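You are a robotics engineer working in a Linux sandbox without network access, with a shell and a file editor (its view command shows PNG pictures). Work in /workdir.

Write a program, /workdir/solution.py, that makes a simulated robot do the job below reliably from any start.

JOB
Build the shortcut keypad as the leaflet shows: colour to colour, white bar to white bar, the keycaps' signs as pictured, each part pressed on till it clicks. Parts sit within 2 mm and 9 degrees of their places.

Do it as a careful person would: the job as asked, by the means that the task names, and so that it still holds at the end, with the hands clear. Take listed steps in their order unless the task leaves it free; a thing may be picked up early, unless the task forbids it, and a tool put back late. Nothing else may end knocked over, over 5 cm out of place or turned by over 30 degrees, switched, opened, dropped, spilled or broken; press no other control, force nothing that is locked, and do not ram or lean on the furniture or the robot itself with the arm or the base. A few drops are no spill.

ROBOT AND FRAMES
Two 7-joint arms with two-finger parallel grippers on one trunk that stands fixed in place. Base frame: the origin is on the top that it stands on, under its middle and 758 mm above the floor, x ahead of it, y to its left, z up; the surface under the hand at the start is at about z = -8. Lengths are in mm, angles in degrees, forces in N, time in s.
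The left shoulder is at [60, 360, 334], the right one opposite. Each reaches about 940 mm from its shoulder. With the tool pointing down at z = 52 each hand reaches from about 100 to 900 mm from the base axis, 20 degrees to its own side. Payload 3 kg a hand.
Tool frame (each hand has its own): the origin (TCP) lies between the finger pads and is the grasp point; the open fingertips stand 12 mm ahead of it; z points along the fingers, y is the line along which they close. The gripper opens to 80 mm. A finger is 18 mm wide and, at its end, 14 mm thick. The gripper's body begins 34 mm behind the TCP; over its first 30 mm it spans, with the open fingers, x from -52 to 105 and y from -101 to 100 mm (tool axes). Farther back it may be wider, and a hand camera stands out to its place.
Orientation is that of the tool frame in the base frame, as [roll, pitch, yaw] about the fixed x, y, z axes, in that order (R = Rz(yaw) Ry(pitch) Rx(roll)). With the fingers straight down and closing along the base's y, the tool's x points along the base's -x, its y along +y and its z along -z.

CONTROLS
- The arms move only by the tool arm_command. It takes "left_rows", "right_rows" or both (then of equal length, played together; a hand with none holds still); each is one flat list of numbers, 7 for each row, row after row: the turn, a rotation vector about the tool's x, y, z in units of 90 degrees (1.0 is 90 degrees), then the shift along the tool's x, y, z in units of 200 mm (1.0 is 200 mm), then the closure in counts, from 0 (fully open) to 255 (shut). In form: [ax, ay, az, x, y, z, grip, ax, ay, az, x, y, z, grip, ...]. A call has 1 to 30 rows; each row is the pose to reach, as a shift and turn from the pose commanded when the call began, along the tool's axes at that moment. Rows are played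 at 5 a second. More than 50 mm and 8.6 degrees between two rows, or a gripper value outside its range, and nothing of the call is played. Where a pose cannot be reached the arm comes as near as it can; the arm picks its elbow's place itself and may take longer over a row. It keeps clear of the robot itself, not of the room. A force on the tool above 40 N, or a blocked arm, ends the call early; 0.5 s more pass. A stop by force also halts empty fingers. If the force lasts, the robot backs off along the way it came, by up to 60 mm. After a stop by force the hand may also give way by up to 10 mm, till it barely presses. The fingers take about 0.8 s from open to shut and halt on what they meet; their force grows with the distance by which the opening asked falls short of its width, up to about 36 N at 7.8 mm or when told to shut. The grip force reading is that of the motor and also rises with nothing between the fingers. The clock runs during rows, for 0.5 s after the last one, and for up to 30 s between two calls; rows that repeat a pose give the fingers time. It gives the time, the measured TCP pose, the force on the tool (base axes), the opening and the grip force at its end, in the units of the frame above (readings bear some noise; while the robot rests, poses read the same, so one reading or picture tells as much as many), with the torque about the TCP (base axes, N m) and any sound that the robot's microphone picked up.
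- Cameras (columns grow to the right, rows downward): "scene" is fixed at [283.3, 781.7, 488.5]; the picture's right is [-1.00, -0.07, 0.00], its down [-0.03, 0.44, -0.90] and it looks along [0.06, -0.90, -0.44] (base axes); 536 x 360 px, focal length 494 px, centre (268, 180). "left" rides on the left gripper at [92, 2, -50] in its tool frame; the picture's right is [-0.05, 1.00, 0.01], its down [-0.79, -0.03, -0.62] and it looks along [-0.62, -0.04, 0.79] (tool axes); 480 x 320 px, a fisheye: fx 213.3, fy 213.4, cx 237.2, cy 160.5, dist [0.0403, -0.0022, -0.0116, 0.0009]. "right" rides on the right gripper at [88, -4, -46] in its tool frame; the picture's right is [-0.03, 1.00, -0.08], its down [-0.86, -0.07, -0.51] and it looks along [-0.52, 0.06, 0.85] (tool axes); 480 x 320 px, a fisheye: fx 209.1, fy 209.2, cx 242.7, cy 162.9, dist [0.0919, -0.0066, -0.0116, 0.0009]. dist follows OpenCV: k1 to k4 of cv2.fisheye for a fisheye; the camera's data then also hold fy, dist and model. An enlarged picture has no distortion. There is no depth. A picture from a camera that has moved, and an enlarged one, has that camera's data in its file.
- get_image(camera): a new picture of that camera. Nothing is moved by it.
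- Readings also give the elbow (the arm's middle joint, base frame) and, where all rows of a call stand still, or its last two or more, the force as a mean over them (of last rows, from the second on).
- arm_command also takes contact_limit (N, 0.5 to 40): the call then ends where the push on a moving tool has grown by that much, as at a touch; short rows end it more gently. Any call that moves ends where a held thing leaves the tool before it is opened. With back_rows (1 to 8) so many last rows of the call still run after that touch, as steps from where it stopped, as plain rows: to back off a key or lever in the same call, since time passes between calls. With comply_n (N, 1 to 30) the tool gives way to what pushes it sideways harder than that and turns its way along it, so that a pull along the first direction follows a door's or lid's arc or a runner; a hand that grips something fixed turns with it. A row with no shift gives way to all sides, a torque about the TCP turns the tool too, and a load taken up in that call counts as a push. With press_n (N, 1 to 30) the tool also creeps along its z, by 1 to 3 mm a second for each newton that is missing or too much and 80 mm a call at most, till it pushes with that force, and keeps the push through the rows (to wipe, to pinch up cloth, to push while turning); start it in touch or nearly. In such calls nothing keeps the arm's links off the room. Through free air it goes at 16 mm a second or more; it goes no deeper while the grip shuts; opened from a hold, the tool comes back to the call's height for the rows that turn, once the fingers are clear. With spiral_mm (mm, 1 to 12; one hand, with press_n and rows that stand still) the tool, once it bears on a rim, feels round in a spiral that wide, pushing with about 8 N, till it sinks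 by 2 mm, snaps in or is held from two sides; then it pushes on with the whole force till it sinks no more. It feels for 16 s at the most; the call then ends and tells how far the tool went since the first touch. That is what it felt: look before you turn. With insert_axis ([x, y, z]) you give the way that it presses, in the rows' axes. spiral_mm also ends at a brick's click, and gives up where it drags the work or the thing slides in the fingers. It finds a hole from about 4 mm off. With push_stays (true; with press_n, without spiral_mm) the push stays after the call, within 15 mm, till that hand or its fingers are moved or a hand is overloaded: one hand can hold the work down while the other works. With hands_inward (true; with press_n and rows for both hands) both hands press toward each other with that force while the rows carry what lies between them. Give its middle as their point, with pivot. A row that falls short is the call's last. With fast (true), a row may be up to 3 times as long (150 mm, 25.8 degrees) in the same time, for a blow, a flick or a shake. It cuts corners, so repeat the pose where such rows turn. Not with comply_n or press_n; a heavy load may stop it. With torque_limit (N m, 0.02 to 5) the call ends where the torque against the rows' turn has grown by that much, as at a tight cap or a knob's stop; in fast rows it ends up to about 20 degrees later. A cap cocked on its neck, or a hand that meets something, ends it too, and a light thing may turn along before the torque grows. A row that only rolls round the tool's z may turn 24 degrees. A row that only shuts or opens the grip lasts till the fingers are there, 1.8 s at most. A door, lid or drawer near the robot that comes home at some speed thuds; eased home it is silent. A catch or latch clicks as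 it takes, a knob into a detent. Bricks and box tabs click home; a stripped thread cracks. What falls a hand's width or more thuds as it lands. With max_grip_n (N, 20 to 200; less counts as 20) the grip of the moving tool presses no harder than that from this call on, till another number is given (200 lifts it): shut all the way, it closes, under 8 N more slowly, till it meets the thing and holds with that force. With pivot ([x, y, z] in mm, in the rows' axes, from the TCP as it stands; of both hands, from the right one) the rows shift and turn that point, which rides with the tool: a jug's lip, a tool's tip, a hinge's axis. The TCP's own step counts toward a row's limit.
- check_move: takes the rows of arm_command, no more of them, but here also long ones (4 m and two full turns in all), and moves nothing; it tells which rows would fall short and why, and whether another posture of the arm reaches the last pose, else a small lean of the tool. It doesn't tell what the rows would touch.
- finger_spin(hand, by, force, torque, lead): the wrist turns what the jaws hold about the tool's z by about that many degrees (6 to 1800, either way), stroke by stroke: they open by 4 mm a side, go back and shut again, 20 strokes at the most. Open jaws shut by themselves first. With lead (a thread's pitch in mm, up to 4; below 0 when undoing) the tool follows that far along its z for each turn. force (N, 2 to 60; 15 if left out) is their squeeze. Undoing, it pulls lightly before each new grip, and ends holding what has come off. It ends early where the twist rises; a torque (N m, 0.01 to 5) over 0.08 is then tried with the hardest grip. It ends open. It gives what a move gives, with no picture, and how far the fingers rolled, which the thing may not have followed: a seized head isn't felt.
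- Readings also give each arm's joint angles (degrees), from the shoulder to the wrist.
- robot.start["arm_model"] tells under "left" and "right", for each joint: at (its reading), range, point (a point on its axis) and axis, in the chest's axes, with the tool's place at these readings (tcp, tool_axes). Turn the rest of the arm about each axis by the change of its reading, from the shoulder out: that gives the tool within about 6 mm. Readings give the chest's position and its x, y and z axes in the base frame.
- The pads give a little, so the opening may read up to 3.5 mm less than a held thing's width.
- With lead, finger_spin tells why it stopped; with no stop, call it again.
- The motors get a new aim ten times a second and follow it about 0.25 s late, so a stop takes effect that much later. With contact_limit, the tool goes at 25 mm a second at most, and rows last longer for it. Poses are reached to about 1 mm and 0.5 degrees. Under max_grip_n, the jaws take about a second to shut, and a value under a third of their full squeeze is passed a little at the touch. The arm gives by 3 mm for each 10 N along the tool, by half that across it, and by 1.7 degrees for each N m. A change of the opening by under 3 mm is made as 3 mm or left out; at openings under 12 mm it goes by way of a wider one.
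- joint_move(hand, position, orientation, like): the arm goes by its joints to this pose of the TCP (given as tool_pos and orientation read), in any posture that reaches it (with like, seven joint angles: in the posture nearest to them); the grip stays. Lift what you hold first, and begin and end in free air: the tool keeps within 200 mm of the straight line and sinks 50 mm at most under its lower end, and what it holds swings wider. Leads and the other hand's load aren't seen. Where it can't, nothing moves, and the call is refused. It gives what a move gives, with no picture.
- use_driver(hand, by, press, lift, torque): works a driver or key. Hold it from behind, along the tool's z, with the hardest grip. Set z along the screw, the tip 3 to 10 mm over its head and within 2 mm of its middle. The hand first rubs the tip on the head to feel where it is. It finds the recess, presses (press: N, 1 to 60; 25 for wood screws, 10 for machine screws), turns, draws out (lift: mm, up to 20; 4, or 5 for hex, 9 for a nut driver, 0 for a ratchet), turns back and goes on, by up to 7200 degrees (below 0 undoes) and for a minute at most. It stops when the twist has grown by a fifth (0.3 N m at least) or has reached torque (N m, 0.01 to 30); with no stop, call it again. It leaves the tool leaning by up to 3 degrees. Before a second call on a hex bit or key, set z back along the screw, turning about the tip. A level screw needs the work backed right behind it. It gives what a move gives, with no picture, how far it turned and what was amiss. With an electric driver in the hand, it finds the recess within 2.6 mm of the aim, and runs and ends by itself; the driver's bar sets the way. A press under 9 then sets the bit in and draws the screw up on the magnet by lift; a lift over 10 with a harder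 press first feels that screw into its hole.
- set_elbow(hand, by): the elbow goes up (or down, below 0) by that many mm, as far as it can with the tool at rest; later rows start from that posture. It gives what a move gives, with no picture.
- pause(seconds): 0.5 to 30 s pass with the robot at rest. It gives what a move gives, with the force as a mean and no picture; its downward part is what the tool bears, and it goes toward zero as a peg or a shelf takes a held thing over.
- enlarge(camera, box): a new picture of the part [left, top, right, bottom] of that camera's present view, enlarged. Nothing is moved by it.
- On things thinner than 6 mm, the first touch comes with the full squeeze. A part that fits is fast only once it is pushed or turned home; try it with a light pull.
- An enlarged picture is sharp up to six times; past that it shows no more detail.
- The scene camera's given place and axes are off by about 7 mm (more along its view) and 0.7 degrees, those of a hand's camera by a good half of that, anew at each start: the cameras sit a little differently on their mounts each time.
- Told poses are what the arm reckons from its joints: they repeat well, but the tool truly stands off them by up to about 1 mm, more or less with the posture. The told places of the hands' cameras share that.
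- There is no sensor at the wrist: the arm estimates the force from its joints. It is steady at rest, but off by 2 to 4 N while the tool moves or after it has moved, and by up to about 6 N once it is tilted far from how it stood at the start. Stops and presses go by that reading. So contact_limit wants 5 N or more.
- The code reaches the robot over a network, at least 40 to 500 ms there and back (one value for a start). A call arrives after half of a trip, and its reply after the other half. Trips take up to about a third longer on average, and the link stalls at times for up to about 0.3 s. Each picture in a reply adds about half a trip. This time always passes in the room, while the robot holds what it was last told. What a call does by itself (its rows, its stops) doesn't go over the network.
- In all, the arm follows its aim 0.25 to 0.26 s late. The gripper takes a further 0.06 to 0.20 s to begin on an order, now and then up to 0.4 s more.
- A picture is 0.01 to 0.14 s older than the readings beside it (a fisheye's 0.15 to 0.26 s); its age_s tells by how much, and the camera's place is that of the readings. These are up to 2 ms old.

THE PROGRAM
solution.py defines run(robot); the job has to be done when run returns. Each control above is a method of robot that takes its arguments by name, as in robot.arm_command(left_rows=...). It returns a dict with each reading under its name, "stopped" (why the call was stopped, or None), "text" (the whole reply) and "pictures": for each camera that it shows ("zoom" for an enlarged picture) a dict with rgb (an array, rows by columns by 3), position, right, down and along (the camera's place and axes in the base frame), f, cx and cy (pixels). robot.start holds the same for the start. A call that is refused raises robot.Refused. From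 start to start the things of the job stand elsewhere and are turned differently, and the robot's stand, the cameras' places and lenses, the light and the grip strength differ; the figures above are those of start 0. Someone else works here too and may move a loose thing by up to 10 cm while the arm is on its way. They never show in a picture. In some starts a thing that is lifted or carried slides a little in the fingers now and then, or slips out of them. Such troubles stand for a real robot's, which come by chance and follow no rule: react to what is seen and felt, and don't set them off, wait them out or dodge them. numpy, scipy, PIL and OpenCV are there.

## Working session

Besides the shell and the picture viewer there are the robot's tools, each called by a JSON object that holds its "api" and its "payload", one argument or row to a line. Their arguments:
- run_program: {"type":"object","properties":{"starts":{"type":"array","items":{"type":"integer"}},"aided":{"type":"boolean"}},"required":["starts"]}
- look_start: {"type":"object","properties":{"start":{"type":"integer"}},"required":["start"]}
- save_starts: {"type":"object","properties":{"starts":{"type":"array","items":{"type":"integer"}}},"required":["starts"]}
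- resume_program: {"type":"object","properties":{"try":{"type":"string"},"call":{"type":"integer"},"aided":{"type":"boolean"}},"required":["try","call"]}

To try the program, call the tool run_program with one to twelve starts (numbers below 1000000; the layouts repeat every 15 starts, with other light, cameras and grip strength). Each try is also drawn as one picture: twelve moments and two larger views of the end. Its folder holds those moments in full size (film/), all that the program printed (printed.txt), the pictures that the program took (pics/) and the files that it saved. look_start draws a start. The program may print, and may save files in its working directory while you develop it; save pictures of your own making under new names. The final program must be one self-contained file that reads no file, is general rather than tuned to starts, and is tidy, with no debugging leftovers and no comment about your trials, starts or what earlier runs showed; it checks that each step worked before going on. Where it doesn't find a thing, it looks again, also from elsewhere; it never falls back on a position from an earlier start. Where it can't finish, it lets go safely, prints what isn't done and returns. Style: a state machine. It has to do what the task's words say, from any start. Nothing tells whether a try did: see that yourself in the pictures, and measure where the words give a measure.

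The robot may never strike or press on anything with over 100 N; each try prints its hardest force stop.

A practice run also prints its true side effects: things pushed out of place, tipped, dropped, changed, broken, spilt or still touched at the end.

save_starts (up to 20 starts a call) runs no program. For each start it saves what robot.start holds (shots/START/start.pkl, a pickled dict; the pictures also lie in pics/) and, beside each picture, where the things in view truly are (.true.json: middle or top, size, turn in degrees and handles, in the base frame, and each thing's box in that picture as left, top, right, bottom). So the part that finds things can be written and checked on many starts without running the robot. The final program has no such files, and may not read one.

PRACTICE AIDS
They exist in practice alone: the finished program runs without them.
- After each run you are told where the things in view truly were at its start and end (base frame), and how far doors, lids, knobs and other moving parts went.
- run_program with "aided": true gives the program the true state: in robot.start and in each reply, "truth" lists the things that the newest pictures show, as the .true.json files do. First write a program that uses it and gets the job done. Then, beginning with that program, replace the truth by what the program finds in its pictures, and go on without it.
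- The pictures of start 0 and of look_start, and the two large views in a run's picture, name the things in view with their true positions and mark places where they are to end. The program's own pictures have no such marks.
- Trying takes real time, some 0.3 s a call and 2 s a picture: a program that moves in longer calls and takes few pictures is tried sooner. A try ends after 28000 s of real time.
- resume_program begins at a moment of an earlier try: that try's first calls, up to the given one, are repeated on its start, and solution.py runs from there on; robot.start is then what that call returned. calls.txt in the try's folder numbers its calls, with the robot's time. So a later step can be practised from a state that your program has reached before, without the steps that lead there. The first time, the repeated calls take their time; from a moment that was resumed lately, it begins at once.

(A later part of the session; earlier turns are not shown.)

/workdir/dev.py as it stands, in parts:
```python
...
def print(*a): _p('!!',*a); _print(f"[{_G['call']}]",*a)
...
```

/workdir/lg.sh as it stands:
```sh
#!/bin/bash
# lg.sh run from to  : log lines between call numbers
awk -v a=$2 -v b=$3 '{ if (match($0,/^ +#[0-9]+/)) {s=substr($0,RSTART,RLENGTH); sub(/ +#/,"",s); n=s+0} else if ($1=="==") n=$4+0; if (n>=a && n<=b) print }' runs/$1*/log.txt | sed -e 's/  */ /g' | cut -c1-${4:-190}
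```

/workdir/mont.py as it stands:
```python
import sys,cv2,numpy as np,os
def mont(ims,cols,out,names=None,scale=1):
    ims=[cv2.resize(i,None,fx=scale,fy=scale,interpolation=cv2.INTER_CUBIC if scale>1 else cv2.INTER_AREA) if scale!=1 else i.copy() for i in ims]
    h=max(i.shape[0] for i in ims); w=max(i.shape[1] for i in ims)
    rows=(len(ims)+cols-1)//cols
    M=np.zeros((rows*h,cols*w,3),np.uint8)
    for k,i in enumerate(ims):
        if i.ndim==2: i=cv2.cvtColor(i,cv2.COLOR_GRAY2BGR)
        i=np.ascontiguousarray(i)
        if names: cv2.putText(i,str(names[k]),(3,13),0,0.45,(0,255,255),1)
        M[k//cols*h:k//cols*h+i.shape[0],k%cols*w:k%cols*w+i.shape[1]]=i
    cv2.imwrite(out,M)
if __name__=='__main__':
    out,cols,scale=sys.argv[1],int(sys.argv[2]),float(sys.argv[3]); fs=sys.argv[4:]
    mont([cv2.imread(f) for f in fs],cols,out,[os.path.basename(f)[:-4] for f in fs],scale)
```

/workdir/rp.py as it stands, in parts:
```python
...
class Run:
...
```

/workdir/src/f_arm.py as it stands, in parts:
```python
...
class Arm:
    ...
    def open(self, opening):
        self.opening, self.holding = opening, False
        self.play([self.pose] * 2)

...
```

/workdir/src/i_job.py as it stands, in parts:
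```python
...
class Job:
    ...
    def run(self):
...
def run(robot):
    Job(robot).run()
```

```bash
cd /workdir && cat dev.py; cat runs/031_start45/printed.txt; ./lg.sh 031_start45 255 320 220
```

```text
# ======== development tail
import time as _time, pickle as _pickle, sys as _sys
np.set_printoptions(precision=2,suppress=True,linewidth=200)
_G=dict(n=0,pic=0,call=0,log=[],state='',clock=0,t0=_time.time(),brief=[])
_LOG=open('log.txt','w')
def _p(*a): _LOG.write(' '.join(str(x) for x in a)+'\n'); _LOG.flush()
_print=print
def print(*a): _p('!!',*a); _print(f"[{_G['call']}]",*a)
def _show(p): return f'{p[:3,3]}{turn_of(p).round(1)}'
def _overlay(view,shape,pose,blockers,tag):
    im=cv2.convertScaleAbs(view.rgb[...,::-1].copy(),alpha=min(2.5,100/view.rgb.mean()))
    o=Outline(view,shape,pose,blockers); o.snap(max(2,.4*o.px_per_mm))
    e=abs(((o.pixels-o.targets)*o.normals).sum(1))
    for u,f,k in zip(o.pixels,o.found,e): cv2.circle(im,(int(u[0]*16),int(u[1]*16)),20 if o.px_per_mm>4 else 10,(0,255,0) if f and k<max(.7,.17*o.px_per_mm) else (255,0,255),-1,cv2.LINE_AA,4)
    cv2.imwrite(f"o{view.id:03d}_{_G['state']}_{tag.replace(' ','_')}.jpg",im)
def _wrap(cls,name):
    def deco(f):
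        old=getattr(cls,name)
        def new(self,*a,**k): return f(old,self,*a,**k)
        new.__name__=name; setattr(cls,name,new)
    return deco
@_wrap(View,'__init__')
def _(old,self,picture,*a):
    old(self,picture,*a); _G['pic']+=1; self.id=_G['pic']
    _G.setdefault('views',{})[self.id]=dict(pic={k:v for k,v in picture.items() if k!='rgb'},gap=self.gap,told=self.mount.told,true=self.mount.true)
def _rec(self,view,thing,guess,r,what):
    _p(f'   {what} v{view.id} {thing.name} q={r[1]:.2f}',_show(r[0]),'d',_show(inv(guess)@r[0]),f'hue {self.off_colour(view,thing,r[0]):.2f}' if getattr(thing,'colour',0) else '')
    _G['log'].append(dict(state=_G['state'],view=view.id,name=thing.name,pose=r[0],q=r[1],size=self.size,level=self.level,case=self.case.pose,guess=guess,index=self.parts.index(thing) if thing in self.parts else -1,parts=[(p.pose,p.found,p.seated) for p in self.parts]))
    if _G['state']!='survey': _overlay(view,thing.shape,self.seen(view,r[0]),self.blockers(view,thing),thing.name)
@_wrap(Bench,'find')
def _(old,self,view,thing,guesses,*a,**k):
    _G['in']=_G.get('in',0)+1
    try: r=old(self,view,thing,guesses,*a,**k)
    finally: _G['in']-=1
    if not _G['in']: _rec(self,view,thing,guesses[0],r,'find')
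    return r
@_wrap(Bench,'settle')
def _(old,self,view,thing,guess,*a,**k):
    r=old(self,view,thing,guess,*a,**k)
    if not _G.get('in'): _rec(self,view,thing,guess,r,'settle')
    return r
@_wrap(Bench,'stand_off')
def _(old,self,*a):
    r=old(self,*a); _p('   STAND',a[1].name,r and round(r,2),_show(inv(self.seat(a[1]))@a[2])) if _G['state']!='approach' or r is not None else 0; return r
@_wrap(Arm,'centre')
def _(old,self,goal,tol):
    n=_G['call']; e0=(self.pose-goal)[:2,3]; old(self,goal,tol); _p('   CENTRE',tol,goal[:3,3],'calls',_G['call']-n,'first',e0,'left',(self.pose-goal)[:2,3])
@_wrap(Bench,'correct_height')
def _(old,self,m,e): old(self,m,e); _p('   TOUCH',round(e,2),round(self.level,2))
@_wrap(Bench,'calibrate')
def _(old,self,mount,s):
    old(self,mount,s); _p('   CAL',len(s),_show(inv(mount.told)@mount.true),self.size,self.level)
for _n in('find_held','find_standing'):
    @_wrap(Bench,_n)
    def _(old,self,view,part,x,*a,_n=_n):
        g=view.tool@x if _n=='find_held' else part.pose; _G['in']=_G.get('in',0)+1
        try: r=old(self,view,part,x,*a)
        finally: _G['in']-=1
        _rec(self,view,part,g,r,_n); return r
for _n in 'park choose scout map_room find_case calibrate survey prepare approach grip carry align press check push set_down recover finish touch examine insert change_arm slide_case release'.split():
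    if hasattr(Job,_n):
        @_wrap(Job,_n)
        def _(old,self,_n=_n):
            _G['state']=_n; pl=self.plan
            if _n!='choose': _p(f"== {_n} call {_G['call']} t={_G['clock']:.0f} real={_time.time()-_G['t0']:.0f} {self.arm.side} {pl.part.name if pl else ''}")
            if _n=='prepare':
                t=pl.part.pose@pl.grasp
                _p(f'   PLAN cost {pl.cost:.1f} {pl.arm.side} yaw {pl.yaw} rest {None if pl.rest is None else _show(pl.rest)} grasp {wrap(yaw_of(pl.grasp@DOWN),90):.0f}/{np.degrees(np.arcsin(pl.grasp[2,0])):.0f} twist {pl.arm.twist(t):.0f} radius {pl.arm.radius(t[:3,3]):.0f} hand {self.planner.hand_room(t):.0f} fingers',np.array(self.planner.finger_room(pl.part,pl.part.pose,pl.grasp)))
            if _n in('push','set_down','find_case','survey','calibrate','examine'): _G['brief'].append(_n+(':'+pl.part.name if pl and _n in('push','set_down') else ''))
            r=old(self)
            if _n=='map_room': np.save('room.npy',self.bench.room)
            if _n=='survey':
                for p in self.bench.parts: _p('   PART',p.name,p.found,_show(p.pose))
            return r
class _Spy:
    def __init__(s,robot): s._r=robot; s.start=robot.start; s.Refused=robot.Refused
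    def __getattr__(s,n):
        def f(**k):
            _G['call']+=1; r=getattr(s._r,n)(**k); _G['clock']=r.get('clock',_G['clock'])
            if n=='arm_command':
                side='left' if 'left_rows' in k else 'right'; o={a:b for a,b in k.items() if 'rows' not in a and a!='insert_axis'}
                extra=[l[:110] for l in r['text'].split('\n') if not l.startswith(('left','right','chest','clock','stops so','head pan'))]
                _p(f"      #{_G['call']} {len(k[side+'_rows'])//7}r",o or '',r[side+'_tool_pos'],'F',r[side+'_wrist_force'],'gap',r[side+'_finger_gap'],extra or '')
            elif n=='set_elbow': _p(f"      #{_G['call']} elbow",r[k['hand']+'_elbow'],r['stopped'] or '')
            elif n=='check_move' and 'short' in r['text']: _p('      check:',r['text'][:200])
            return r
        return f
def run(robot):
    try: Job(_Spy(robot)).run()
    finally:
        _pickle.dump(dict(log=_G['log'],views=_G.get('views')),open('fits.pkl','wb')); _print(_G['brief'],'pics',_G['pic'],'real',round(_time.time()-_G['t0']))
[305] Setback in change_arm: the arm fell short of its pose
[364] Setback in grip: the way down to the blue switch is blocked
[388] Not fitted: blue switch, yellow keycap, green keycap, red keycap, purple keycap, orange keycap, blue keycap, knob, knob
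['calibrate', 'survey', 'calibrate', 'set_down:blue switch'] pics 103 real 354
== prepare call 255 t=271 real=249 left orange switch
 PLAN cost 0.8 left yaw 0 rest None grasp 0/12 twist 125 radius 367 hand 99 fingers [21.76 4.13]
== approach call 257 t=271 real=250 left orange switch
 #260 29r [214.6, 14.9, 88.3] F [-1.1, 0.8, 1.1] gap 21.3 
 #261 elbow [52.8, 234.1, 635.0] 
 find_standing v86 orange switch q=0.99 [167.6 9.05 15.24][0. 0. 7.] d [ 0.54 0.21 -1. ][-0. -0. -0.1] hue 0.01
 #264 5r [166.4, 8.1, 48.2] F [-0.1, 1.4, 1.6] gap 21.3 
 #265 elbow [47.1, 201.0, 619.1] 
 find_standing v87 orange switch q=1.00 [167.47 9.06 15.24][0. 0. 7.] d [-0.13 0.03 0. ][0. 0. 0.] hue 0.04
== grip call 266 t=284 real=257 left orange switch
 #267 3r [165.7, 9.0, 48.0] F [-0.8, 1.4, 1.4] gap 21.3 
 CENTRE 0.6 [166.17 8.9 35.32] calls 1 first [ 0.13 -0.8 ] left [-0.47 0.1 ]
 #268 10r {'contact_limit': 5} [166.1, 9.4, 35.1] F [-0.6, 1.2, 1.3] gap 21.3 
 #269 2r [166.1, 9.4, 35.1] F [-0.5, 1.2, 1.6] gap 14.3 
 #270 3r [166.0, 9.6, 56.7] F [-0.2, 0.6, 1.8] gap 14.3 
== carry call 270 t=290 real=262 left orange switch
 #272 18r [213.5, 173.2, 56.3] F [-0.8, -0.3, 1.3] gap 14.3 
 find v88 case q=0.93 [252.18 161.74 11.58][ 0. 0. -106.1] d [ 0.06 0.41 -0.02][-0. 0. -0.] 
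 find_held v89 orange switch q=0.99 [212.97 172.27 36.67][ -0.5 0.1 -105.6] d [-0.25 0.26 0.38][-0.2 -0. 0.5] hue 0.01
== align call 274 t=296 real=267 left orange switch
 #275 5r [213.7, 174.4, 32.6] F [-0.9, 1.1, 1.2] gap 14.3 
 find v90 case q=1.00 [252.04 161.47 11.65][ -0. -0. -106.] d [ 0.29 -0.07 0.05][ 0. -0. 0.1] 
 find_held v91 orange switch q=0.99 [212.91 173.2 12.85][ -0.3 -0.2 -106.4] d [ 0.19 0.01 -0.05][ 0.1 -0.5 0. ] hue 0.00
 #278 3r [213.6, 174.4, 32.6] F [-0.7, 1.5, 0.5] gap 14.3 
 #279 3r [213.0, 174.2, 32.8] F [-0.6, 1.0, 0.5] gap 14.3 
 #280 3r [213.6, 174.7, 32.7] F [-1.2, 0.8, 0.3] gap 14.3 
 CENTRE 0.25 [213.32 174.09 26.51] calls 3 first [0.38 0.31] left [0.28 0.61]
== insert call 280 t=302 real=273 left orange switch
 #281 7r [213.5, 174.5, 27.9] F [-2.0, 1.4, 5.0] gap 14.3 
== press call 281 t=304 real=274 left orange switch
 #282 4r [213.5, 174.5, 27.7] F [-2.7, 1.9, 17.8] gap 14.3 
 #283 4r [213.1, 174.4, 26.3] F [-2.8, 1.6, 18.2] gap 14.3 ['heard: snap']
 #284 7r [213.0, 174.3, 27.1] F [-0.8, 0.7, -2.4] gap 14.3 
== release call 284 t=309 real=279 left orange switch
 #285 2r [213.1, 174.4, 28.2] F [-1.3, 0.8, 0.8] gap 24.2 
 #286 4r [213.1, 174.4, 56.1] F [-1.1, -0.4, -0.5] gap 24.2 
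== check call 286 t=311 real=281 left orange switch
 find v92 case q=1.00 [252. 161.63 11.57][ 0. 0. -106.] d [-0.14 -0.08 -0.03][0. 0. 0.1] 
 settle v93 orange switch q=0.94 [212.46 172.75 6.48][ -0. -0. -106.2] d [ 0.19 0.05 -0.14][-0. -0. -0.2] hue 0.01
 settle v93 orange switch q=0.94 [212.47 172.77 6.5 ][ -0. -0. -106.2] d [ 0.17 0.06 -0.92][-0. -0. -0.2] hue 0.01
 settle v93 orange switch q=0.64 [212.34 172.22 6.95][ 0. -0. -106.] d [ 0.73 0.09 -1.26][ 0. 0. -0.] hue 0.00
 settle v93 orange switch q=0.55 [212.14 171.52 6.9 ][ 0. -0. -106.] d [ 1.46 0.08 -2.12][ 0. 0. -0.] hue 0.01
 settle v93 orange switch q=0.55 [211.96 170.89 6.93][ 0. -0. -106.] d [ 2.11 0.09 -2.89][ 0. 0. -0.] hue 0.00
 settle v93 orange switch q=0.45 [211.88 170.46 7.46][ 0. -0. -105.8] d [ 2.55 0.13 -3.16][0. 0. 0.2] hue 0.00
 STAND orange switch 0.09 [ 0.19 0.05 -0.14][-0. -0. -0.2]
== prepare call 288 t=311 real=283 left blue switch
 PLAN cost 4.1 left yaw 0 rest None grasp 0/12 twist 163 radius 496 hand 99 fingers [24.36 99. ]
 check: left hand would fall short: row 19 (row 19: the arm would meet the robot's body; short by 19.0 mm and 0.0 degrees; another posture of the arm reaches the last pose)
== prepare call 289 t=311 real=284 left blue switch
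 PLAN cost 4.8 left yaw 0 rest None grasp 0/-12 twist -17 radius 496 hand 99 fingers [24.36 99. ]
 check: left hand would fall short: row 14, 15, 16, 17, 18, 19, 20 (row 14: the arm would meet the robot's body; short by 18.0 mm and 11.0 degrees; another posture of the arm reaches the last pose)
== prepare call 291 t=311 real=285 left blue switch
 PLAN cost 5.9 left yaw None rest [260.18 -59.25 16.15][ 0. 0. -60.] grasp -0/0 twist 73 radius 496 hand 99 fingers [24.36 99. ]
 check: left hand would fall short: row 6 (row 6: the arm would meet the robot's body; short by 20.0 mm and 3.0 degrees; another posture of the arm reaches the last pose)
== prepare call 292 t=311 real=286 left blue switch
 PLAN cost 5.9 left yaw None rest [ 200.18 -159.25 16.15][ 0. 0. -30.] grasp 0/0 twist -17 radius 496 hand 99 fingers [24.36 99. ]
 check: left hand would fall short: row 6 (row 6: the arm would meet the robot's body; short by 30.0 mm and 4.0 degrees; another posture of the arm reaches the last pose)
== prepare call 293 t=311 real=287 left blue switch
 PLAN cost 5.9 left yaw None rest [260.18 -59.25 16.15][ -0. -0. -150.] grasp 0/0 twist -107 radius 496 hand 99 fingers [24.36 99. ]
 check: left hand would fall short: row 9 (row 9: the arm would meet the robot's body; short by 6.0 mm and 2.0 degrees; another posture of the arm reaches the last pose)
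== prepare call 294 t=311 real=288 left blue switch
 PLAN cost 6.5 left yaw None rest [260.18 -59.25 16.15][ 0. 0. -60.] grasp -0/12 twist 73 radius 494 hand 99 fingers [24.36 99. ]
 check: left hand would fall short: row 5 (row 5: the arm would meet the robot's body; short by 23.0 mm and 4.0 degrees; another posture of the arm reaches the last pose)
== prepare call 295 t=311 real=289 left blue switch
 PLAN cost 6.5 left yaw None rest [ 200.18 -159.25 16.15][ 0. 0. 150.] grasp 0/12 twist -17 radius 495 hand 99 fingers [24.36 99. ]
 check: left hand would fall short: row 4 (row 4: the arm would meet the robot's body; short by 12.0 mm and 1.0 degrees; another posture of the arm reaches the last pose)
== prepare call 296 t=311 real=290 left blue switch
 PLAN cost 6.6 left yaw None rest [260.18 -59.25 16.15][ -0. -0. -150.] grasp 0/12 twist -107 radius 497 hand 99 fingers [24.36 99. ]
 check: left hand would fall short: row 8 (row 8: the arm would meet the robot's body; short by 17.0 mm and 7.0 degrees; another posture of the arm reaches the last pose)
== prepare call 297 t=311 real=291 left blue switch
 PLAN cost 7.1 left yaw None rest [ 180.18 -135.25 16.15][ -0. -0. -120.] grasp 0/0 twist 163 radius 496 hand 99 fingers [24.36 99. ]
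 check: left hand would fall short: row 12 (row 12: the arm would meet the robot's body; short by 18.0 mm and 8.0 degrees; another posture of the arm reaches the last pose)
== prepare call 298 t=311 real=292 left blue switch
 PLAN cost 7.2 right yaw 0 rest None grasp 0/12 twist -82 radius 240 hand 99 fingers [24.36 99. ]
== change_arm call 298 t=311 real=292 left blue switch
 check: left hand would fall short: row 2, 3, 4, 5, 6, 7, 8, 9, 10, 11, 12, 13, 14 (row 2: joint 1, 4 at its end (1 is at the shoulder); short by 23.0 mm and 8.0 degrees; another posture of the arm reaches th
 check: left hand would fall short: row 1, 2, 3, 4, 5, 6, 7, 8, 9, 10, 11, 12, 13, 14 (row 1: joint 1, 4 at its end (1 is at the shoulder); short by 10.0 mm and 3.0 degrees; another posture of the arm reaches
 #303 17r [248.1, 1.7, 217.6] F [-0.7, 1.1, 2.3] gap 79.8 
 #304 elbow [24.9, 262.0, 643.9] 
 #305 23r [215.2, 297.2, 668.8] F [-1.0, 0.4, 1.7] gap 79.8 
!! Setback in change_arm: the arm fell short of its pose
== recover call 305 t=329 real=297 left blue switch
 #306 2r [215.4, 296.9, 668.7] F [-1.2, 0.7, 1.8] gap 79.8 
== prepare call 306 t=330 real=298 left blue switch
 PLAN cost 7.2 right yaw 0 rest None grasp 0/12 twist -82 radius 240 hand 99 fingers [24.36 99. ]
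== change_arm call 306 t=330 real=298 left blue switch
 check: left hand would fall short: row 5, 6, 7, 8, 9, 10, 11, 12, 13, 14 (row 5: the arm would meet the robot's body; short by 23.0 mm and 1.0 degrees; another posture of the arm reaches the last pose)
 check: left hand would fall short: row 6, 7, 8, 9, 10, 11, 12, 13 (row 6: the arm would meet the robot's body; short by 35.0 mm and 2.0 degrees; another posture of the arm reaches the last pose)
 check: left hand would fall short: row 5, 6, 7, 8, 9, 10, 11, 12, 13, 14, 15, 16 (row 5: the arm would meet the robot's body; short by 32.0 mm and 2.0 degrees; another posture of the arm reaches the last pos
 check: left hand would fall short: row 6, 7, 8, 9, 10, 11, 12, 13, 14 (row 6: the arm would meet the robot's body; short by 20.0 mm and 2.0 degrees; another posture of the arm reaches the last pose)
 check: left hand would fall short: row 8, 9, 10, 11, 12, 13 (row 8: the arm would meet the robot's body; short by 14.0 mm and 1.0 degrees; another posture of the arm reaches the last pose)
 check: left hand would fall short: row 5, 6, 7, 8, 9, 10, 11, 12, 13, 14, 15, 16 (row 5: the arm would meet the robot's body; short by 7.0 mm and 1.0 degrees; another posture of the arm reaches the last pose
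 check: left hand would fall short: row 5, 6, 7, 8, 9, 10, 11, 12, 13, 14 (row 5: the arm would meet the robot's body; short by 11.0 mm and 1.0 degrees; another posture of the arm reaches the last pose)
 check: left hand would fall short: row 6, 7, 8, 9, 10, 11, 12, 13 (row 6: the arm would meet the robot's body; short by 12.0 mm and 1.0 degrees; another posture of the arm reaches the last pose)
 check: left hand would fall short: row 5, 6, 7, 8, 9, 10, 11, 12, 13, 14, 15, 16 (row 5: the arm would meet the robot's body; short by 16.0 mm and 1.0 degrees; another posture of the arm reaches the last pos
 check: left hand would fall short: row 9, 10, 11, 12, 13, 14, 15 (row 9: the arm would meet the robot's body; short by 33.0 mm and 3.0 degrees; another posture of the arm reaches the last pose)
 #319 18r [357.1, 7.6, 344.6] F [-2.6, 1.8, 2.5] gap 79.8 
 #320 elbow [129.0, 285.2, 644.1] 
```

```bash
cd /workdir && cat src/e_spot.py; cat rp.py; ls runs/031_start55 | head -100 | tr '\n' ' '
```

```text
# ---------------------------------------------------------------- spotting things from far

def blurred(image, sigma):
    return cv2.GaussianBlur(image, (0, 0), sigma)


class TopView:
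    """A view redrawn as seen from straight above, true to size at the height z."""

    GRAIN = 2.0

    def __init__(self, view, z):
        middle = view.on_level(view.size / 2, z)[:2]
        corners = view.on_level(view.size * oblong(1, 1, 0, 0.5, 0.5)[:, :2], z)[:, :2].clip(middle - 350, middle + 350)
        x, y = np.meshgrid(*(np.arange(low, high, self.GRAIN) for low, high in zip(corners.min(0), corners.max(0))))
        self.places = np.dstack([x, y, np.full_like(x, z)])
        pixels = view.project(self.places).astype(np.float32)
        smooth = blurred(view.log, 0.4 * self.GRAIN * view.f / (view.camera[2, 3] - z))
        self.log = cv2.remap(smooth, pixels, None, cv2.INTER_LINEAR, borderMode=cv2.BORDER_REPLICATE)
        self.chroma = self.log @ CHROMA - np.median(view.log @ CHROMA, axis=(0, 1)).clip(-0.12, 0.08)
        self.valid = view.shows(pixels)

    def moved(self, image, offset):
        """At each place, what the image holds this far (mm) from it."""
        warp = np.c_[np.eye(2), -np.rint(offset[:2] / self.GRAIN)]
        return cv2.warpAffine(image, warp, image.shape[1::-1], flags=cv2.INTER_NEAREST, borderMode=cv2.BORDER_REPLICATE)

    def peaks(self, score, least):
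        score = (score * self.valid).astype(np.float32)
        return list(zip(*np.nonzero((score >= cv2.dilate(score, np.ones((15, 15)))) & (score > least))))

    def cases(self):
        """(score, pose) wherever the six colours lie as on the case."""
        wanted = np.array([unit(chroma_of(colour)) for colour in SOCKETS])
        wanted = ((wanted - wanted.mean(0)) / norm(wanted - wanted.mean(0))).astype(np.float32)
        chroma, yaws, scores = blurred(self.chroma, 6 / self.GRAIN), range(0, 360, 5), []
        for yaw in yaws:
            seen = np.array([self.moved(chroma, apply(upright((0, 0, 0), yaw), (*xy, 0))) for xy in SOCKETS.values()])
            seen -= seen.mean(0)
            scores.append(np.einsum("kijc,kc->ij", seen, wanted) / np.sqrt(np.einsum("kijc,kijc->ij", seen, seen) + 0.02))
        best, which = np.max(scores, 0), np.argmax(scores, 0)
        return [(best[at], upright(self.places[at], yaws[which[at]])) for at in self.peaks(best, 0.55)]

    def parts(self, part):
        """(score, pose) wherever a patch of the part's colour and size stands out."""
        chroma = blurred(self.chroma, 3 / self.GRAIN)
        log = blurred(self.log - 0.85 * self.log.mean(2, keepdims=True), 2.5 / self.GRAIN)
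        if part.colour:
            paint = chroma_of(part.colour)
            likeness = np.exp(-(chroma @ (unit(paint)[::-1] * (1, -1)) / 0.17) ** 2)
            likeness *= np.clip(chroma @ paint / (0.8 * paint @ paint), 0, 1) ** 2
        else:
            likeness = np.exp(-(norm(chroma - (-0.03, -0.06), axis=2) / 0.2) ** 2)
        steps = [norm(self.moved(log, offset) - log, axis=2) for offset in disc(part.extent[0] / 2 + 6, 0, sides=12)]
        apart = np.sort(steps, axis=0)[:8].mean(0)
        score = likeness * apart / (apart + 0.25)
        return [(score[at], frame(self.places[at])) for at in self.peaks(score, 0.08)]


def densest(spots, near):
    """The middle of the strongest cluster of (score, pose); those far from the point near count less."""
    places = np.array([near] + [pose[:3, 3] for _, pose in spots])
    weights = np.array([0.01] + [score for score, _ in spots]) / (1 + (norm(places - near, axis=1) / 350) ** 4)
    middle = places[((norm(places[:, None] - places, axis=2) < 110) @ weights ** 2).argmax()]
    for _ in range(2):
        middle = np.average(places, 0, weights * (norm(places - middle, axis=1) < 125))
    return middle


def stereo_points(views):
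    """Points on the edges of whatever stands about, by matching views from different places."""
    greys, masks = [], []
    for view in views:
        grey = blurred(view.log.mean(2), 0.8)
        greys.append(grey - blurred(grey, 3))
        mask = np.ones(grey.shape, np.uint8)
        corners = view.pixels(apply(inv(view.mount.true), finger_shape(view.gap).corners))
        for finger in np.split(corners.clip(-5000, 5000).astype(np.int32), 2):
            cv2.fillConvexPoly(mask, cv2.convexHull(finger), 0)
        masks.append(cv2.erode(mask, np.ones((15, 15))))
    clouds = []
    for view, grey, mask in zip(views, greys, masks):
        texture, eye = blurred(grey ** 2, 2.5), view.camera[2, 3]
        heights = eye - 1 / np.linspace(1 / (eye + 50), 1 / (0.35 * eye), 200)
        square, costs = view.size / 2 + oblong(100, 100, 0)[:, :2], []
        for z in heights:
            misfits = []
            for other, other_grey, other_mask in zip(views, greys, masks):
                if other is not view:
                    warp = cv2.getPerspectiveTransform(np.float32(other.project(view.on_level(square, z))), np.float32(square))
                    seen = cv2.warpPerspective(np.where(other_mask, other_grey, 3), warp, grey.shape[::-1], borderValue=3)
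                    misfits.append(np.minimum(blurred((seen - grey) ** 2, 2.5) / (texture + 1e-6), 1))
            costs.append(np.uint8(255 * (np.sum(misfits, 0) - np.max(misfits, 0)) / (len(misfits) - 1)))
        rows, columns = np.nonzero((mask > 0) & (texture > 0.007 ** 2))
        costs = np.array([cost[rows, columns] for cost in costs]).T
        best = costs.argmin(1)
        rival = np.where(abs(np.arange(len(heights)) - best[:, None]) > 4, costs, 255).min(1)
        sure = (costs.min(1) < 64) & (costs.min(1) < 0.4 * rival)
        clouds.append(view.on_level(np.c_[columns, rows][sure], heights[best[sure], None]))
    points = np.vstack(clouds)
    witnesses = sum(cKDTree(cloud).query(points)[0] < 4 for cloud in clouds if len(cloud))
    return np.unique(np.rint(points[witnesses >= 2] / 3), axis=0) * 3
import glob,pickle,time,sys
for _f in sorted(glob.glob('src/[a-h]_*.py')): exec(open(_f).read())
from mont import mont
np.set_printoptions(precision=2,suppress=True,linewidth=200)
def show(p): return f'{p[:3,3]}{turn_of(p).round(1)}'
class Run:
    def __init__(s,d):
        s.d=glob.glob('runs/'+d+'*')[0]; D=pickle.load(open(s.d+'/fits.pkl','rb')); s.log=D['log']; s.V=D['views']; s.files=sorted(glob.glob(s.d+'/pics/*_zoom.png'),key=lambda f:int(f.split('/')[-1].split('_')[0]))
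        s.files=s.files[-len(s.V):]
    def view(s,i):
        v=s.V[i]; m=Mount(v['told']); m.true=v['true']; pic=dict(v['pic']); pic['rgb']=cv2.imread(s.files[i-1])[...,::-1]
        w=View(pic,m,v['gap']); w.id=i; return w
    def bench(s,e):
        b=Bench(); b.size=e['size']; b.level=e['level']; b.case.pose=e['case']; b.case.found=True
        for p,st in zip(b.parts,e.get('parts',[])): p.pose,p.found,p.seated=st
        t=b.case if e['name']=='case' else b.parts[e['index']] if 'index' in e else next(p for p in b.parts if p.name==e['name'])
        return b,t
def overlay(view,shape,pose,blockers=(),text=None):
    im=cv2.convertScaleAbs(view.rgb[...,::-1].copy(),alpha=min(2.5,100/view.rgb.mean()))
    o=Outline(view,shape,pose,blockers); o.snap(max(2,.4*o.px_per_mm))
    e=abs(((o.pixels-o.targets)*o.normals).sum(1))
    for u,f,k in zip(o.pixels,o.found,e): cv2.circle(im,(int(u[0]*16),int(u[1]*16)),20 if o.px_per_mm>4 else 10,(0,255,0) if f and k<max(.7,.17*o.px_per_mm) else (255,0,255),-1,cv2.LINE_AA,4)
    if text: cv2.putText(im,text,(3,14),0,.5,(0,255,255),1)
    return im
calls.txt film film.png fits.pkl log.txt o004_scout_case.jpg o009_calibrate_case.jpg o010_calibrate_case.jpg o011_calibrate_case.jpg o012_calibrate_case.jpg o013_calibrate_case.jpg o014_calibrate_case.jpg o024_approach_display.jpg o025_approach_display.jpg o026_carry_case.jpg o027_carry_display.jpg o028_align_case.jpg o029_align_display.jpg o030_check_case.jpg o031_check_display.jpg o032_approach_yellow_switch.jpg o033_approach_yellow_switch.jpg o034_approach_yellow_switch.jpg o035_approach_yellow_switch.jpg o036_approach_yellow_switch.jpg o037_carry_case.jpg o038_carry_yellow_switch.jpg o039_align_case.jpg o040_align_yellow_switch.jpg o041_check_case.jpg o042_check_yellow_switch.jpg o043_approach_green_switch.jpg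 o044_approach_green_switch.jpg o045_carry_case.jpg o046_carry_green_switch.jpg o047_align_case.jpg o048_align_green_switch.jpg o049_check_case.jpg o050_check_green_switch.jpg o051_approach_red_switch.jpg o052_approach_red_switch.jpg o053_carry_case.jpg o054_carry_red_switch.jpg o055_align_case.jpg o056_align_red_switch.jpg o057_check_case.jpg o058_check_red_switch.jpg o059_approach_purple_switch.jpg o060_approach_purple_switch.jpg o061_carry_case.jpg o062_carry_purple_switch.jpg o063_align_case.jpg o064_align_purple_switch.jpg o065_check_case.jpg o066_check_purple_switch.jpg o067_approach_orange_switch.jpg o068_approach_orange_switch.jpg o069_carry_case.jpg o070_carry_orange_switch.jpg o071_align_case.jpg o072_align_orange_switch.jpg o073_check_case.jpg o074_check_orange_switch.jpg o075_approach_blue_switch.jpg o076_approach_blue_switch.jpg pics printed.txt room.npy solution.py 
```

```bash
cd /workdir && ./lg.sh 031_start45 321 390 200 | grep -v "^ settle" | cut -c1-170
```

```text
 #321 21r [208.8, 359.9, 699.9] F [-0.9, -0.2, 0.9] gap 79.8 
 #324 20r [197.4, 18.4, 301.8] F [-1.4, -0.7, 0.0] gap 80.1 
 #325 elbow [-3.9, -318.2, 652.2] 
== calibrate call 325 t=351 real=310 right blue switch
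 #328 10r [188.1, 183.7, 157.0] F [-0.5, -1.1, -1.8] gap 80.1 
 #329 elbow [156.9, -211.0, 608.2] 
 find v94 case q=0.78 [254.75 155.6 15.41][ 0.1 0.1 -106.5] d [ 2.9 22.87 -19.73][-0. 0.1 -0.5] 
 #333 10r [244.1, 161.3, 81.9] F [-1.6, 0.1, 0.0] gap 80.1 
 #334 elbow [148.0, -171.0, 585.1] 
 find v95 case q=0.73 [257.56 159.7 15.48][ -0. 0.2 -106.4] d [-14.05 7.76 -14.1 ][-0.1 0.1 0.1] 
 #338 11r [240.1, 155.1, 194.1] F [-1.2, -1.8, -3.3] gap 80.1 
 find v96 case q=0.86 [256.97 166.11 13.8 ][ -0.1 0.1 -106.5] d [-13.54 -3.57 -33.24][-0.1 -0. -0.1] 
 #342 9r [241.7, 163.8, 87.8] F [-0.7, -1.3, -0.6] gap 80.1 
 find v97 case q=0.85 [252.24 167.83 14.47][ -0.2 0. -106.5] d [ -4.21 -11.59 -16.87][-0.1 -0.1 0. ] 
 #346 10r [257.8, 157.2, 81.6] F [-0.9, -0.1, -1.2] gap 80.1 
 #347 elbow [192.9, -188.0, 578.2] 
 find v98 case q=0.69 [248.06 165.6 15.39][ -0. -0.1 -106.5] d [ 7.57 -13.82 -13.11][ 0. -0.1 -0. ] 
 #351 9r [287.3, 195.0, 137.2] F [-1.7, -2.0, -1.7] gap 80.1 
 #352 elbow [191.0, -193.1, 582.8] 
 find v99 case q=0.75 [246.19 161.26 15.32][ 0.1 -0.2 -106.4] d [ 19.71 -7.07 -20.84][ 0.2 -0. 0. ] 
 TOUCH 0.24 11.6
 CAL 6 [ 5.01 -4.99 0.51][-0. 0. -0.2] 1.0120170100601737 11.600000000000001
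== prepare call 353 t=374 real=325 right blue switch
 PLAN cost 1.2 right yaw 0 rest None grasp 0/12 twist -82 radius 240 hand 99 fingers [24.37 99. ]
== approach call 355 t=374 real=325 right blue switch
 #358 28r [171.4, -101.9, 88.8] F [0.4, -0.4, -0.7] gap 24.7 
 find_standing v100 blue switch q=0.99 [ 132.27 -130.43 15.24][ 0. 0. 35.9] d [ 0.05 -0.1 -0.91][-0. -0. -0.3] hue 0.01
 #361 5r [131.1, -132.0, 48.3] F [-1.0, 0.4, 0.5] gap 24.7 
 find_standing v101 blue switch q=0.99 [ 132.74 -130.28 15.24][ 0. 0. 35.8] d [ 0.47 -0.16 0. ][ 0. 0. -0.1] hue 0.01
== grip call 362 t=386 real=332 right blue switch
 #363 3r [131.5, -130.7, 48.5] F [0.5, -0.9, -0.3] gap 24.7 
 CENTRE 0.6 [ 131.68 -131.04 35.33] calls 1 first [-0.58 -0.96] left [-0.18 0.34]
 #364 10r {'contact_limit': 5} [131.5, -130.3, 40.5] F [-0.8, -1.7, 0.7] gap 24.7 ['stopped in row 7 (right hand): the force on the tool changed by as much as was asked; 
!! Setback in grip: the way down to the blue switch is blocked
== recover call 364 t=389 real=334 right blue switch
 #365 3r [131.2, -130.9, 56.6] F [-0.3, -0.7, -2.5] gap 24.7 
== prepare call 365 t=390 real=335 right blue switch
 PLAN cost 3.6 right yaw None rest [260.18 -59.25 16.15][ 0. 0. -30.] grasp 0/12 twist 9 radius 240 hand 99 fingers [24.37 36.05]
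== approach call 367 t=390 real=336 right blue switch
 #370 15r [105.4, -90.8, 88.2] F [-0.2, -1.5, -1.7] gap 24.7 
 find_standing v102 blue switch q=0.98 [ 132.32 -130.64 15.24][ 0. 0. 36.] d [-0.55 -0.05 0. ][0. 0. 0.2] hue 0.01
 #373 5r [132.5, -132.3, 48.7] F [-1.1, -0.7, -0.3] gap 24.7 
 find_standing v103 blue switch q=0.88 [ 132.24 -130.26 15.24][ 0. 0. 36.] d [0.16 0.35 0. ][ 0. 0. -0.] hue 0.03
== grip call 374 t=398 real=340 right blue switch
 #375 3r [133.4, -131.2, 48.8] F [-1.4, -0.2, -0.8] gap 24.7 
 CENTRE 0.6 [ 133.01 -131.32 35.33] calls 1 first [-0.51 -0.98] left [0.39 0.12]
 #376 10r {'contact_limit': 5} [133.5, -131.4, 35.3] F [-0.7, -1.6, -0.4] gap 24.7 
 #377 2r [133.5, -131.4, 35.3] F [-0.8, -1.5, -0.3] gap 14.3 
 #378 3r [133.7, -131.5, 56.2] F [-0.9, -1.9, -2.8] gap 14.3 
== set_down call 378 t=404 real=345 right blue switch
 #380 12r [259.5, -60.2, 43.5] F [-1.0, -0.6, -0.1] gap 14.3 
 #381 elbow [84.8, -194.9, 615.0] 
 #382 9r {'contact_limit': 5} [258.8, -60.4, 35.9] F [-0.3, -1.1, 0.2] gap 14.3 
 #383 2r [258.8, -60.4, 35.8] F [-0.3, -1.2, 0.2] gap 24.2 
 #384 3r [259.1, -60.2, 57.0] F [0.1, -1.2, -3.0] gap 24.2 
== finish call 384 t=414 real=351 right blue switch
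 #385 5r [259.2, -60.8, 121.6] F [-1.8, -0.4, -1.9] gap 24.2 
 #388 11r [213.5, 13.4, 303.2] F [-0.6, -0.6, -1.7] gap 80.1 
!! Not fitted: blue switch, yellow keycap, green keycap, red keycap, purple keycap, orange keycap, blue keycap, knob, knob
```

```bash
cd /workdir && ./lg.sh 031_start55 266 292 220 | grep -v "^ find v" | cut -c1-200; ls runs/031_start55/film
```

```text
== approach call 267 t=266 real=244 left blue switch
 #270 9r [251.8, -104.9, 100.5] F [-1.0, 0.9, 1.3] gap 20.6 
 #271 elbow [90.9, 191.0, 611.9] 
 find_standing v75 blue switch q=0.97 [ 203.07 -119.42 17.05][ -0. -0. -163.3] d [ 0.17 0.32 -0.75][-0. 0. -0.] hue 0.00
 #274 6r [203.1, -119.7, 50.3] F [-0.3, 1.0, 1.7] gap 20.6 
 find_standing v76 blue switch q=0.98 [ 202.74 -119.58 17.05][ -0. -0. -163.4] d [0.35 0.06 0. ][ 0. 0. -0.1] hue 0.01
== grip call 275 t=272 real=248 left blue switch
 CENTRE 0.6 [ 202.74 -119.58 35.37] calls 0 first [ 0.36 -0.12] left [ 0.36 -0.12]
 #276 10r {'contact_limit': 5} [203.5, -119.6, 35.7] F [-1.0, 1.0, 2.2] gap 20.6 
 #277 2r [203.5, -119.6, 35.8] F [-1.0, 0.9, 2.4] gap 13.9 
 #278 3r [203.1, -119.4, 58.4] F [-1.0, 0.3, 0.4] gap 13.9 
== carry call 278 t=278 real=252 left blue switch
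 #280 28r [202.1, -77.4, 57.9] F [-1.4, -0.1, 1.1] gap 11.8 ['stopped in row 6 (left hand): the held thing left the tool; the commanded pose is now the measured one']
!! Setback in carry: stopped in row 6 (left hand): the held thing left the tool; the commanded pose is now the measured one
== recover call 280 t=280 real=253 left blue switch
 #281 2r [201.7, -77.3, 58.8] F [-0.8, -0.2, 0.6] gap 11.8 
== survey call 281 t=280 real=254 left blue switch
 #284 10r [208.1, -75.2, 300.8] F [-0.7, 2.7, 1.2] gap 79.9 
 #290 8r [205.0, -71.6, 301.3] F [-0.8, 1.0, 2.5] gap 79.9 
00_0s.png
01_32s.png
02_52s.png
03_78s.png
04_102s.png
05_130s.png
06_160s.png
07_200s.png
08_247s.png
09_306s.png
10_359s.png
11_423s.png
```

```bash
cd /workdir && ls runs/031_start55/pics | tail -250 | awk 'NR%1==0' | head -20; python - <<'E'
exec(open('rp.py').read())
r=Run('031_start55')
print(len(r.V))
ims=[r.files[i-1] for i in (75,76,77,78,79,80)]
print(ims)
mont('v/m.png',3,1.0,ims) if 0 else None
import subprocess
subprocess.run(['python','mont.py','v/m.png','3','1.0']+ims)
E
```

```text
387_zoom.json
387_zoom.png
388_zoom.json
388_zoom.png
389_zoom.json
389_zoom.png
390_zoom.json
390_zoom.png
394_zoom.json
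394_zoom.png
395_zoom.json
395_zoom.png
396_zoom.json
396_zoom.png
397_zoom.json
397_zoom.png
402_zoom.json
402_zoom.png
403_zoom.json
403_zoom.png
239
['runs/031_start55/pics/303_zoom.png', 'runs/031_start55/pics/306_zoom.png', 'runs/031_start55/pics/317_zoom.png', 'runs/031_start55/pics/318_zoom.png', 'runs/031_start55/pics/319_zoom.png', 'runs/031_start55/pics/323_zoom.png']
```

View /workdir/v/m.png

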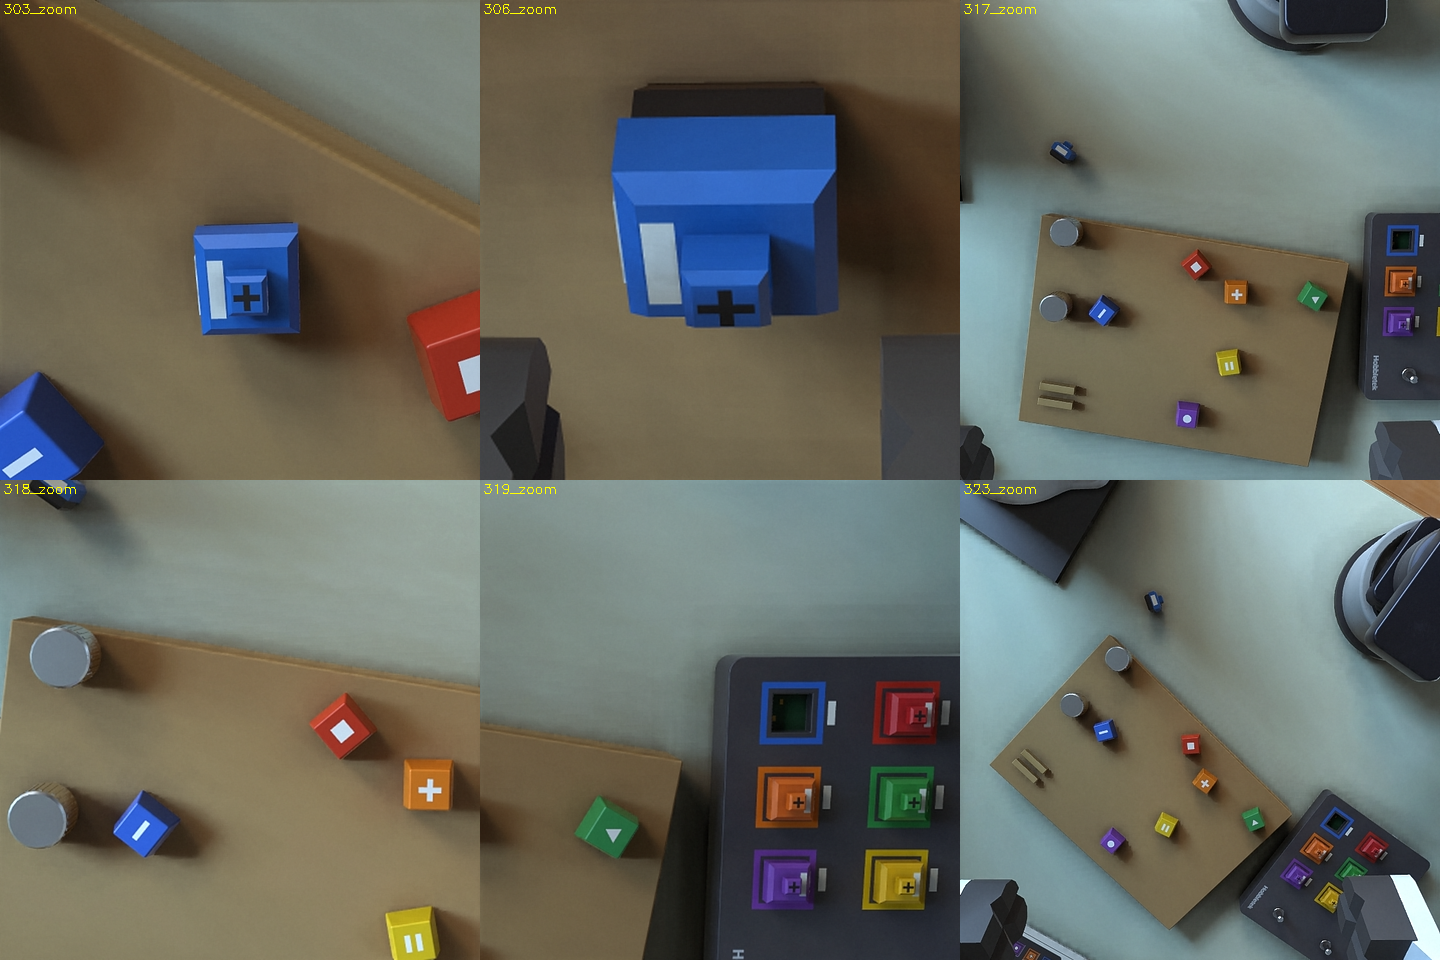

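View /workdir/runs/031_start55/film.png

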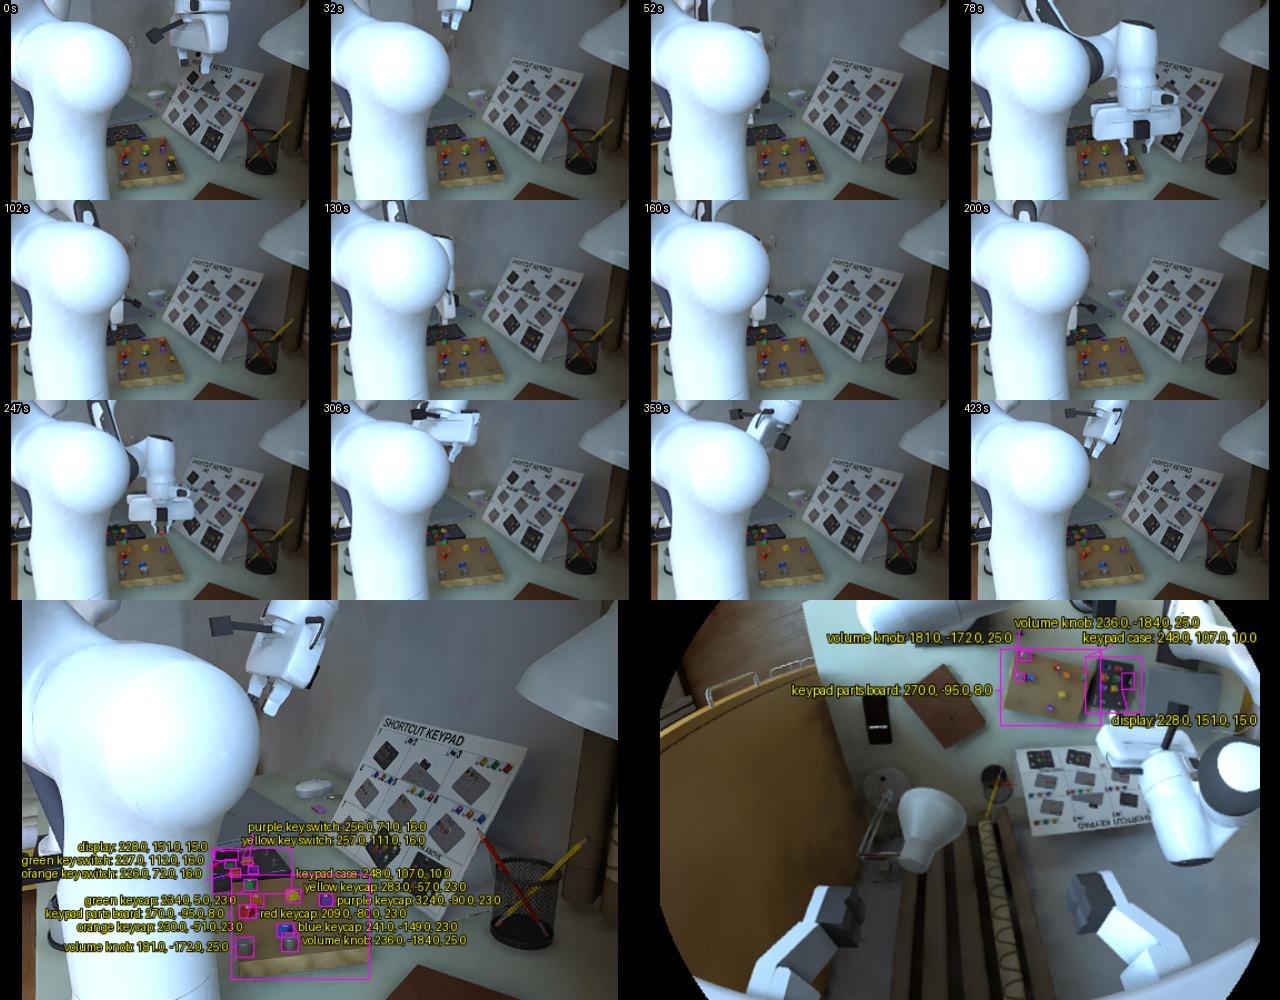

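```bash
cd /workdir && ls runs | tr '\n' ' '; echo; for d in runs/*; do if [ -f $d/log.txt ]; then g=$(grep -c "^== carry" $d/log.txt); l=$(grep -h "left the tool\|left the fingers" $d/log.txt | grep -v Setback | sed -e 's/  */ /g' | cut -c1-75 | tr '\n' ';'); [ -n "$l" ] && echo "$d carries $g : $l"; fi; done; cat runs/*/log.txt | grep -c "^== carry"
```

```text
002_start12 003_start12 004_start12 006_start13 007_start13 008_start13 009_start13 010_start3 010_start9 011_start15 011_start16 011_start17 011_start18 011_start19 011_start20 011_start21 011_start22 011_start23 011_start24 012_start17 013_start17 014_start17 015_start17 016_start17 017_start17 018_start15 018_start17 019_start15 020_start15 020_start16 020_start18 020_start19 021_start15 021_start16 021_start18 021_start19 022_start15 023_start16 023_start18 023_start19 023_start20 023_start21 023_start30 024_start18 025_start18 026_start19 026_start21 027_start17 027_start19 027_start21 027_start22 028_start17 028_start19 028_start22 029_start31 029_start33 029_start35 029_start37 029_start39 029_start42 030_start39 031_start45 031_start46 031_start53 031_start54 031_start55 031_start56 031_start57 031_start58 031_start59 
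runs/023_start20 carries 10 :  #437 4r [253.2, 195.0, 61.2] F [-1.3, 0.8, 0.3] gap 0.0 ['hardest press of;
runs/031_start55 carries 7 :  #280 28r [202.1, -77.4, 57.9] F [-1.4, -0.1, 1.1] gap 11.8 ['stopped in ro;
259
```

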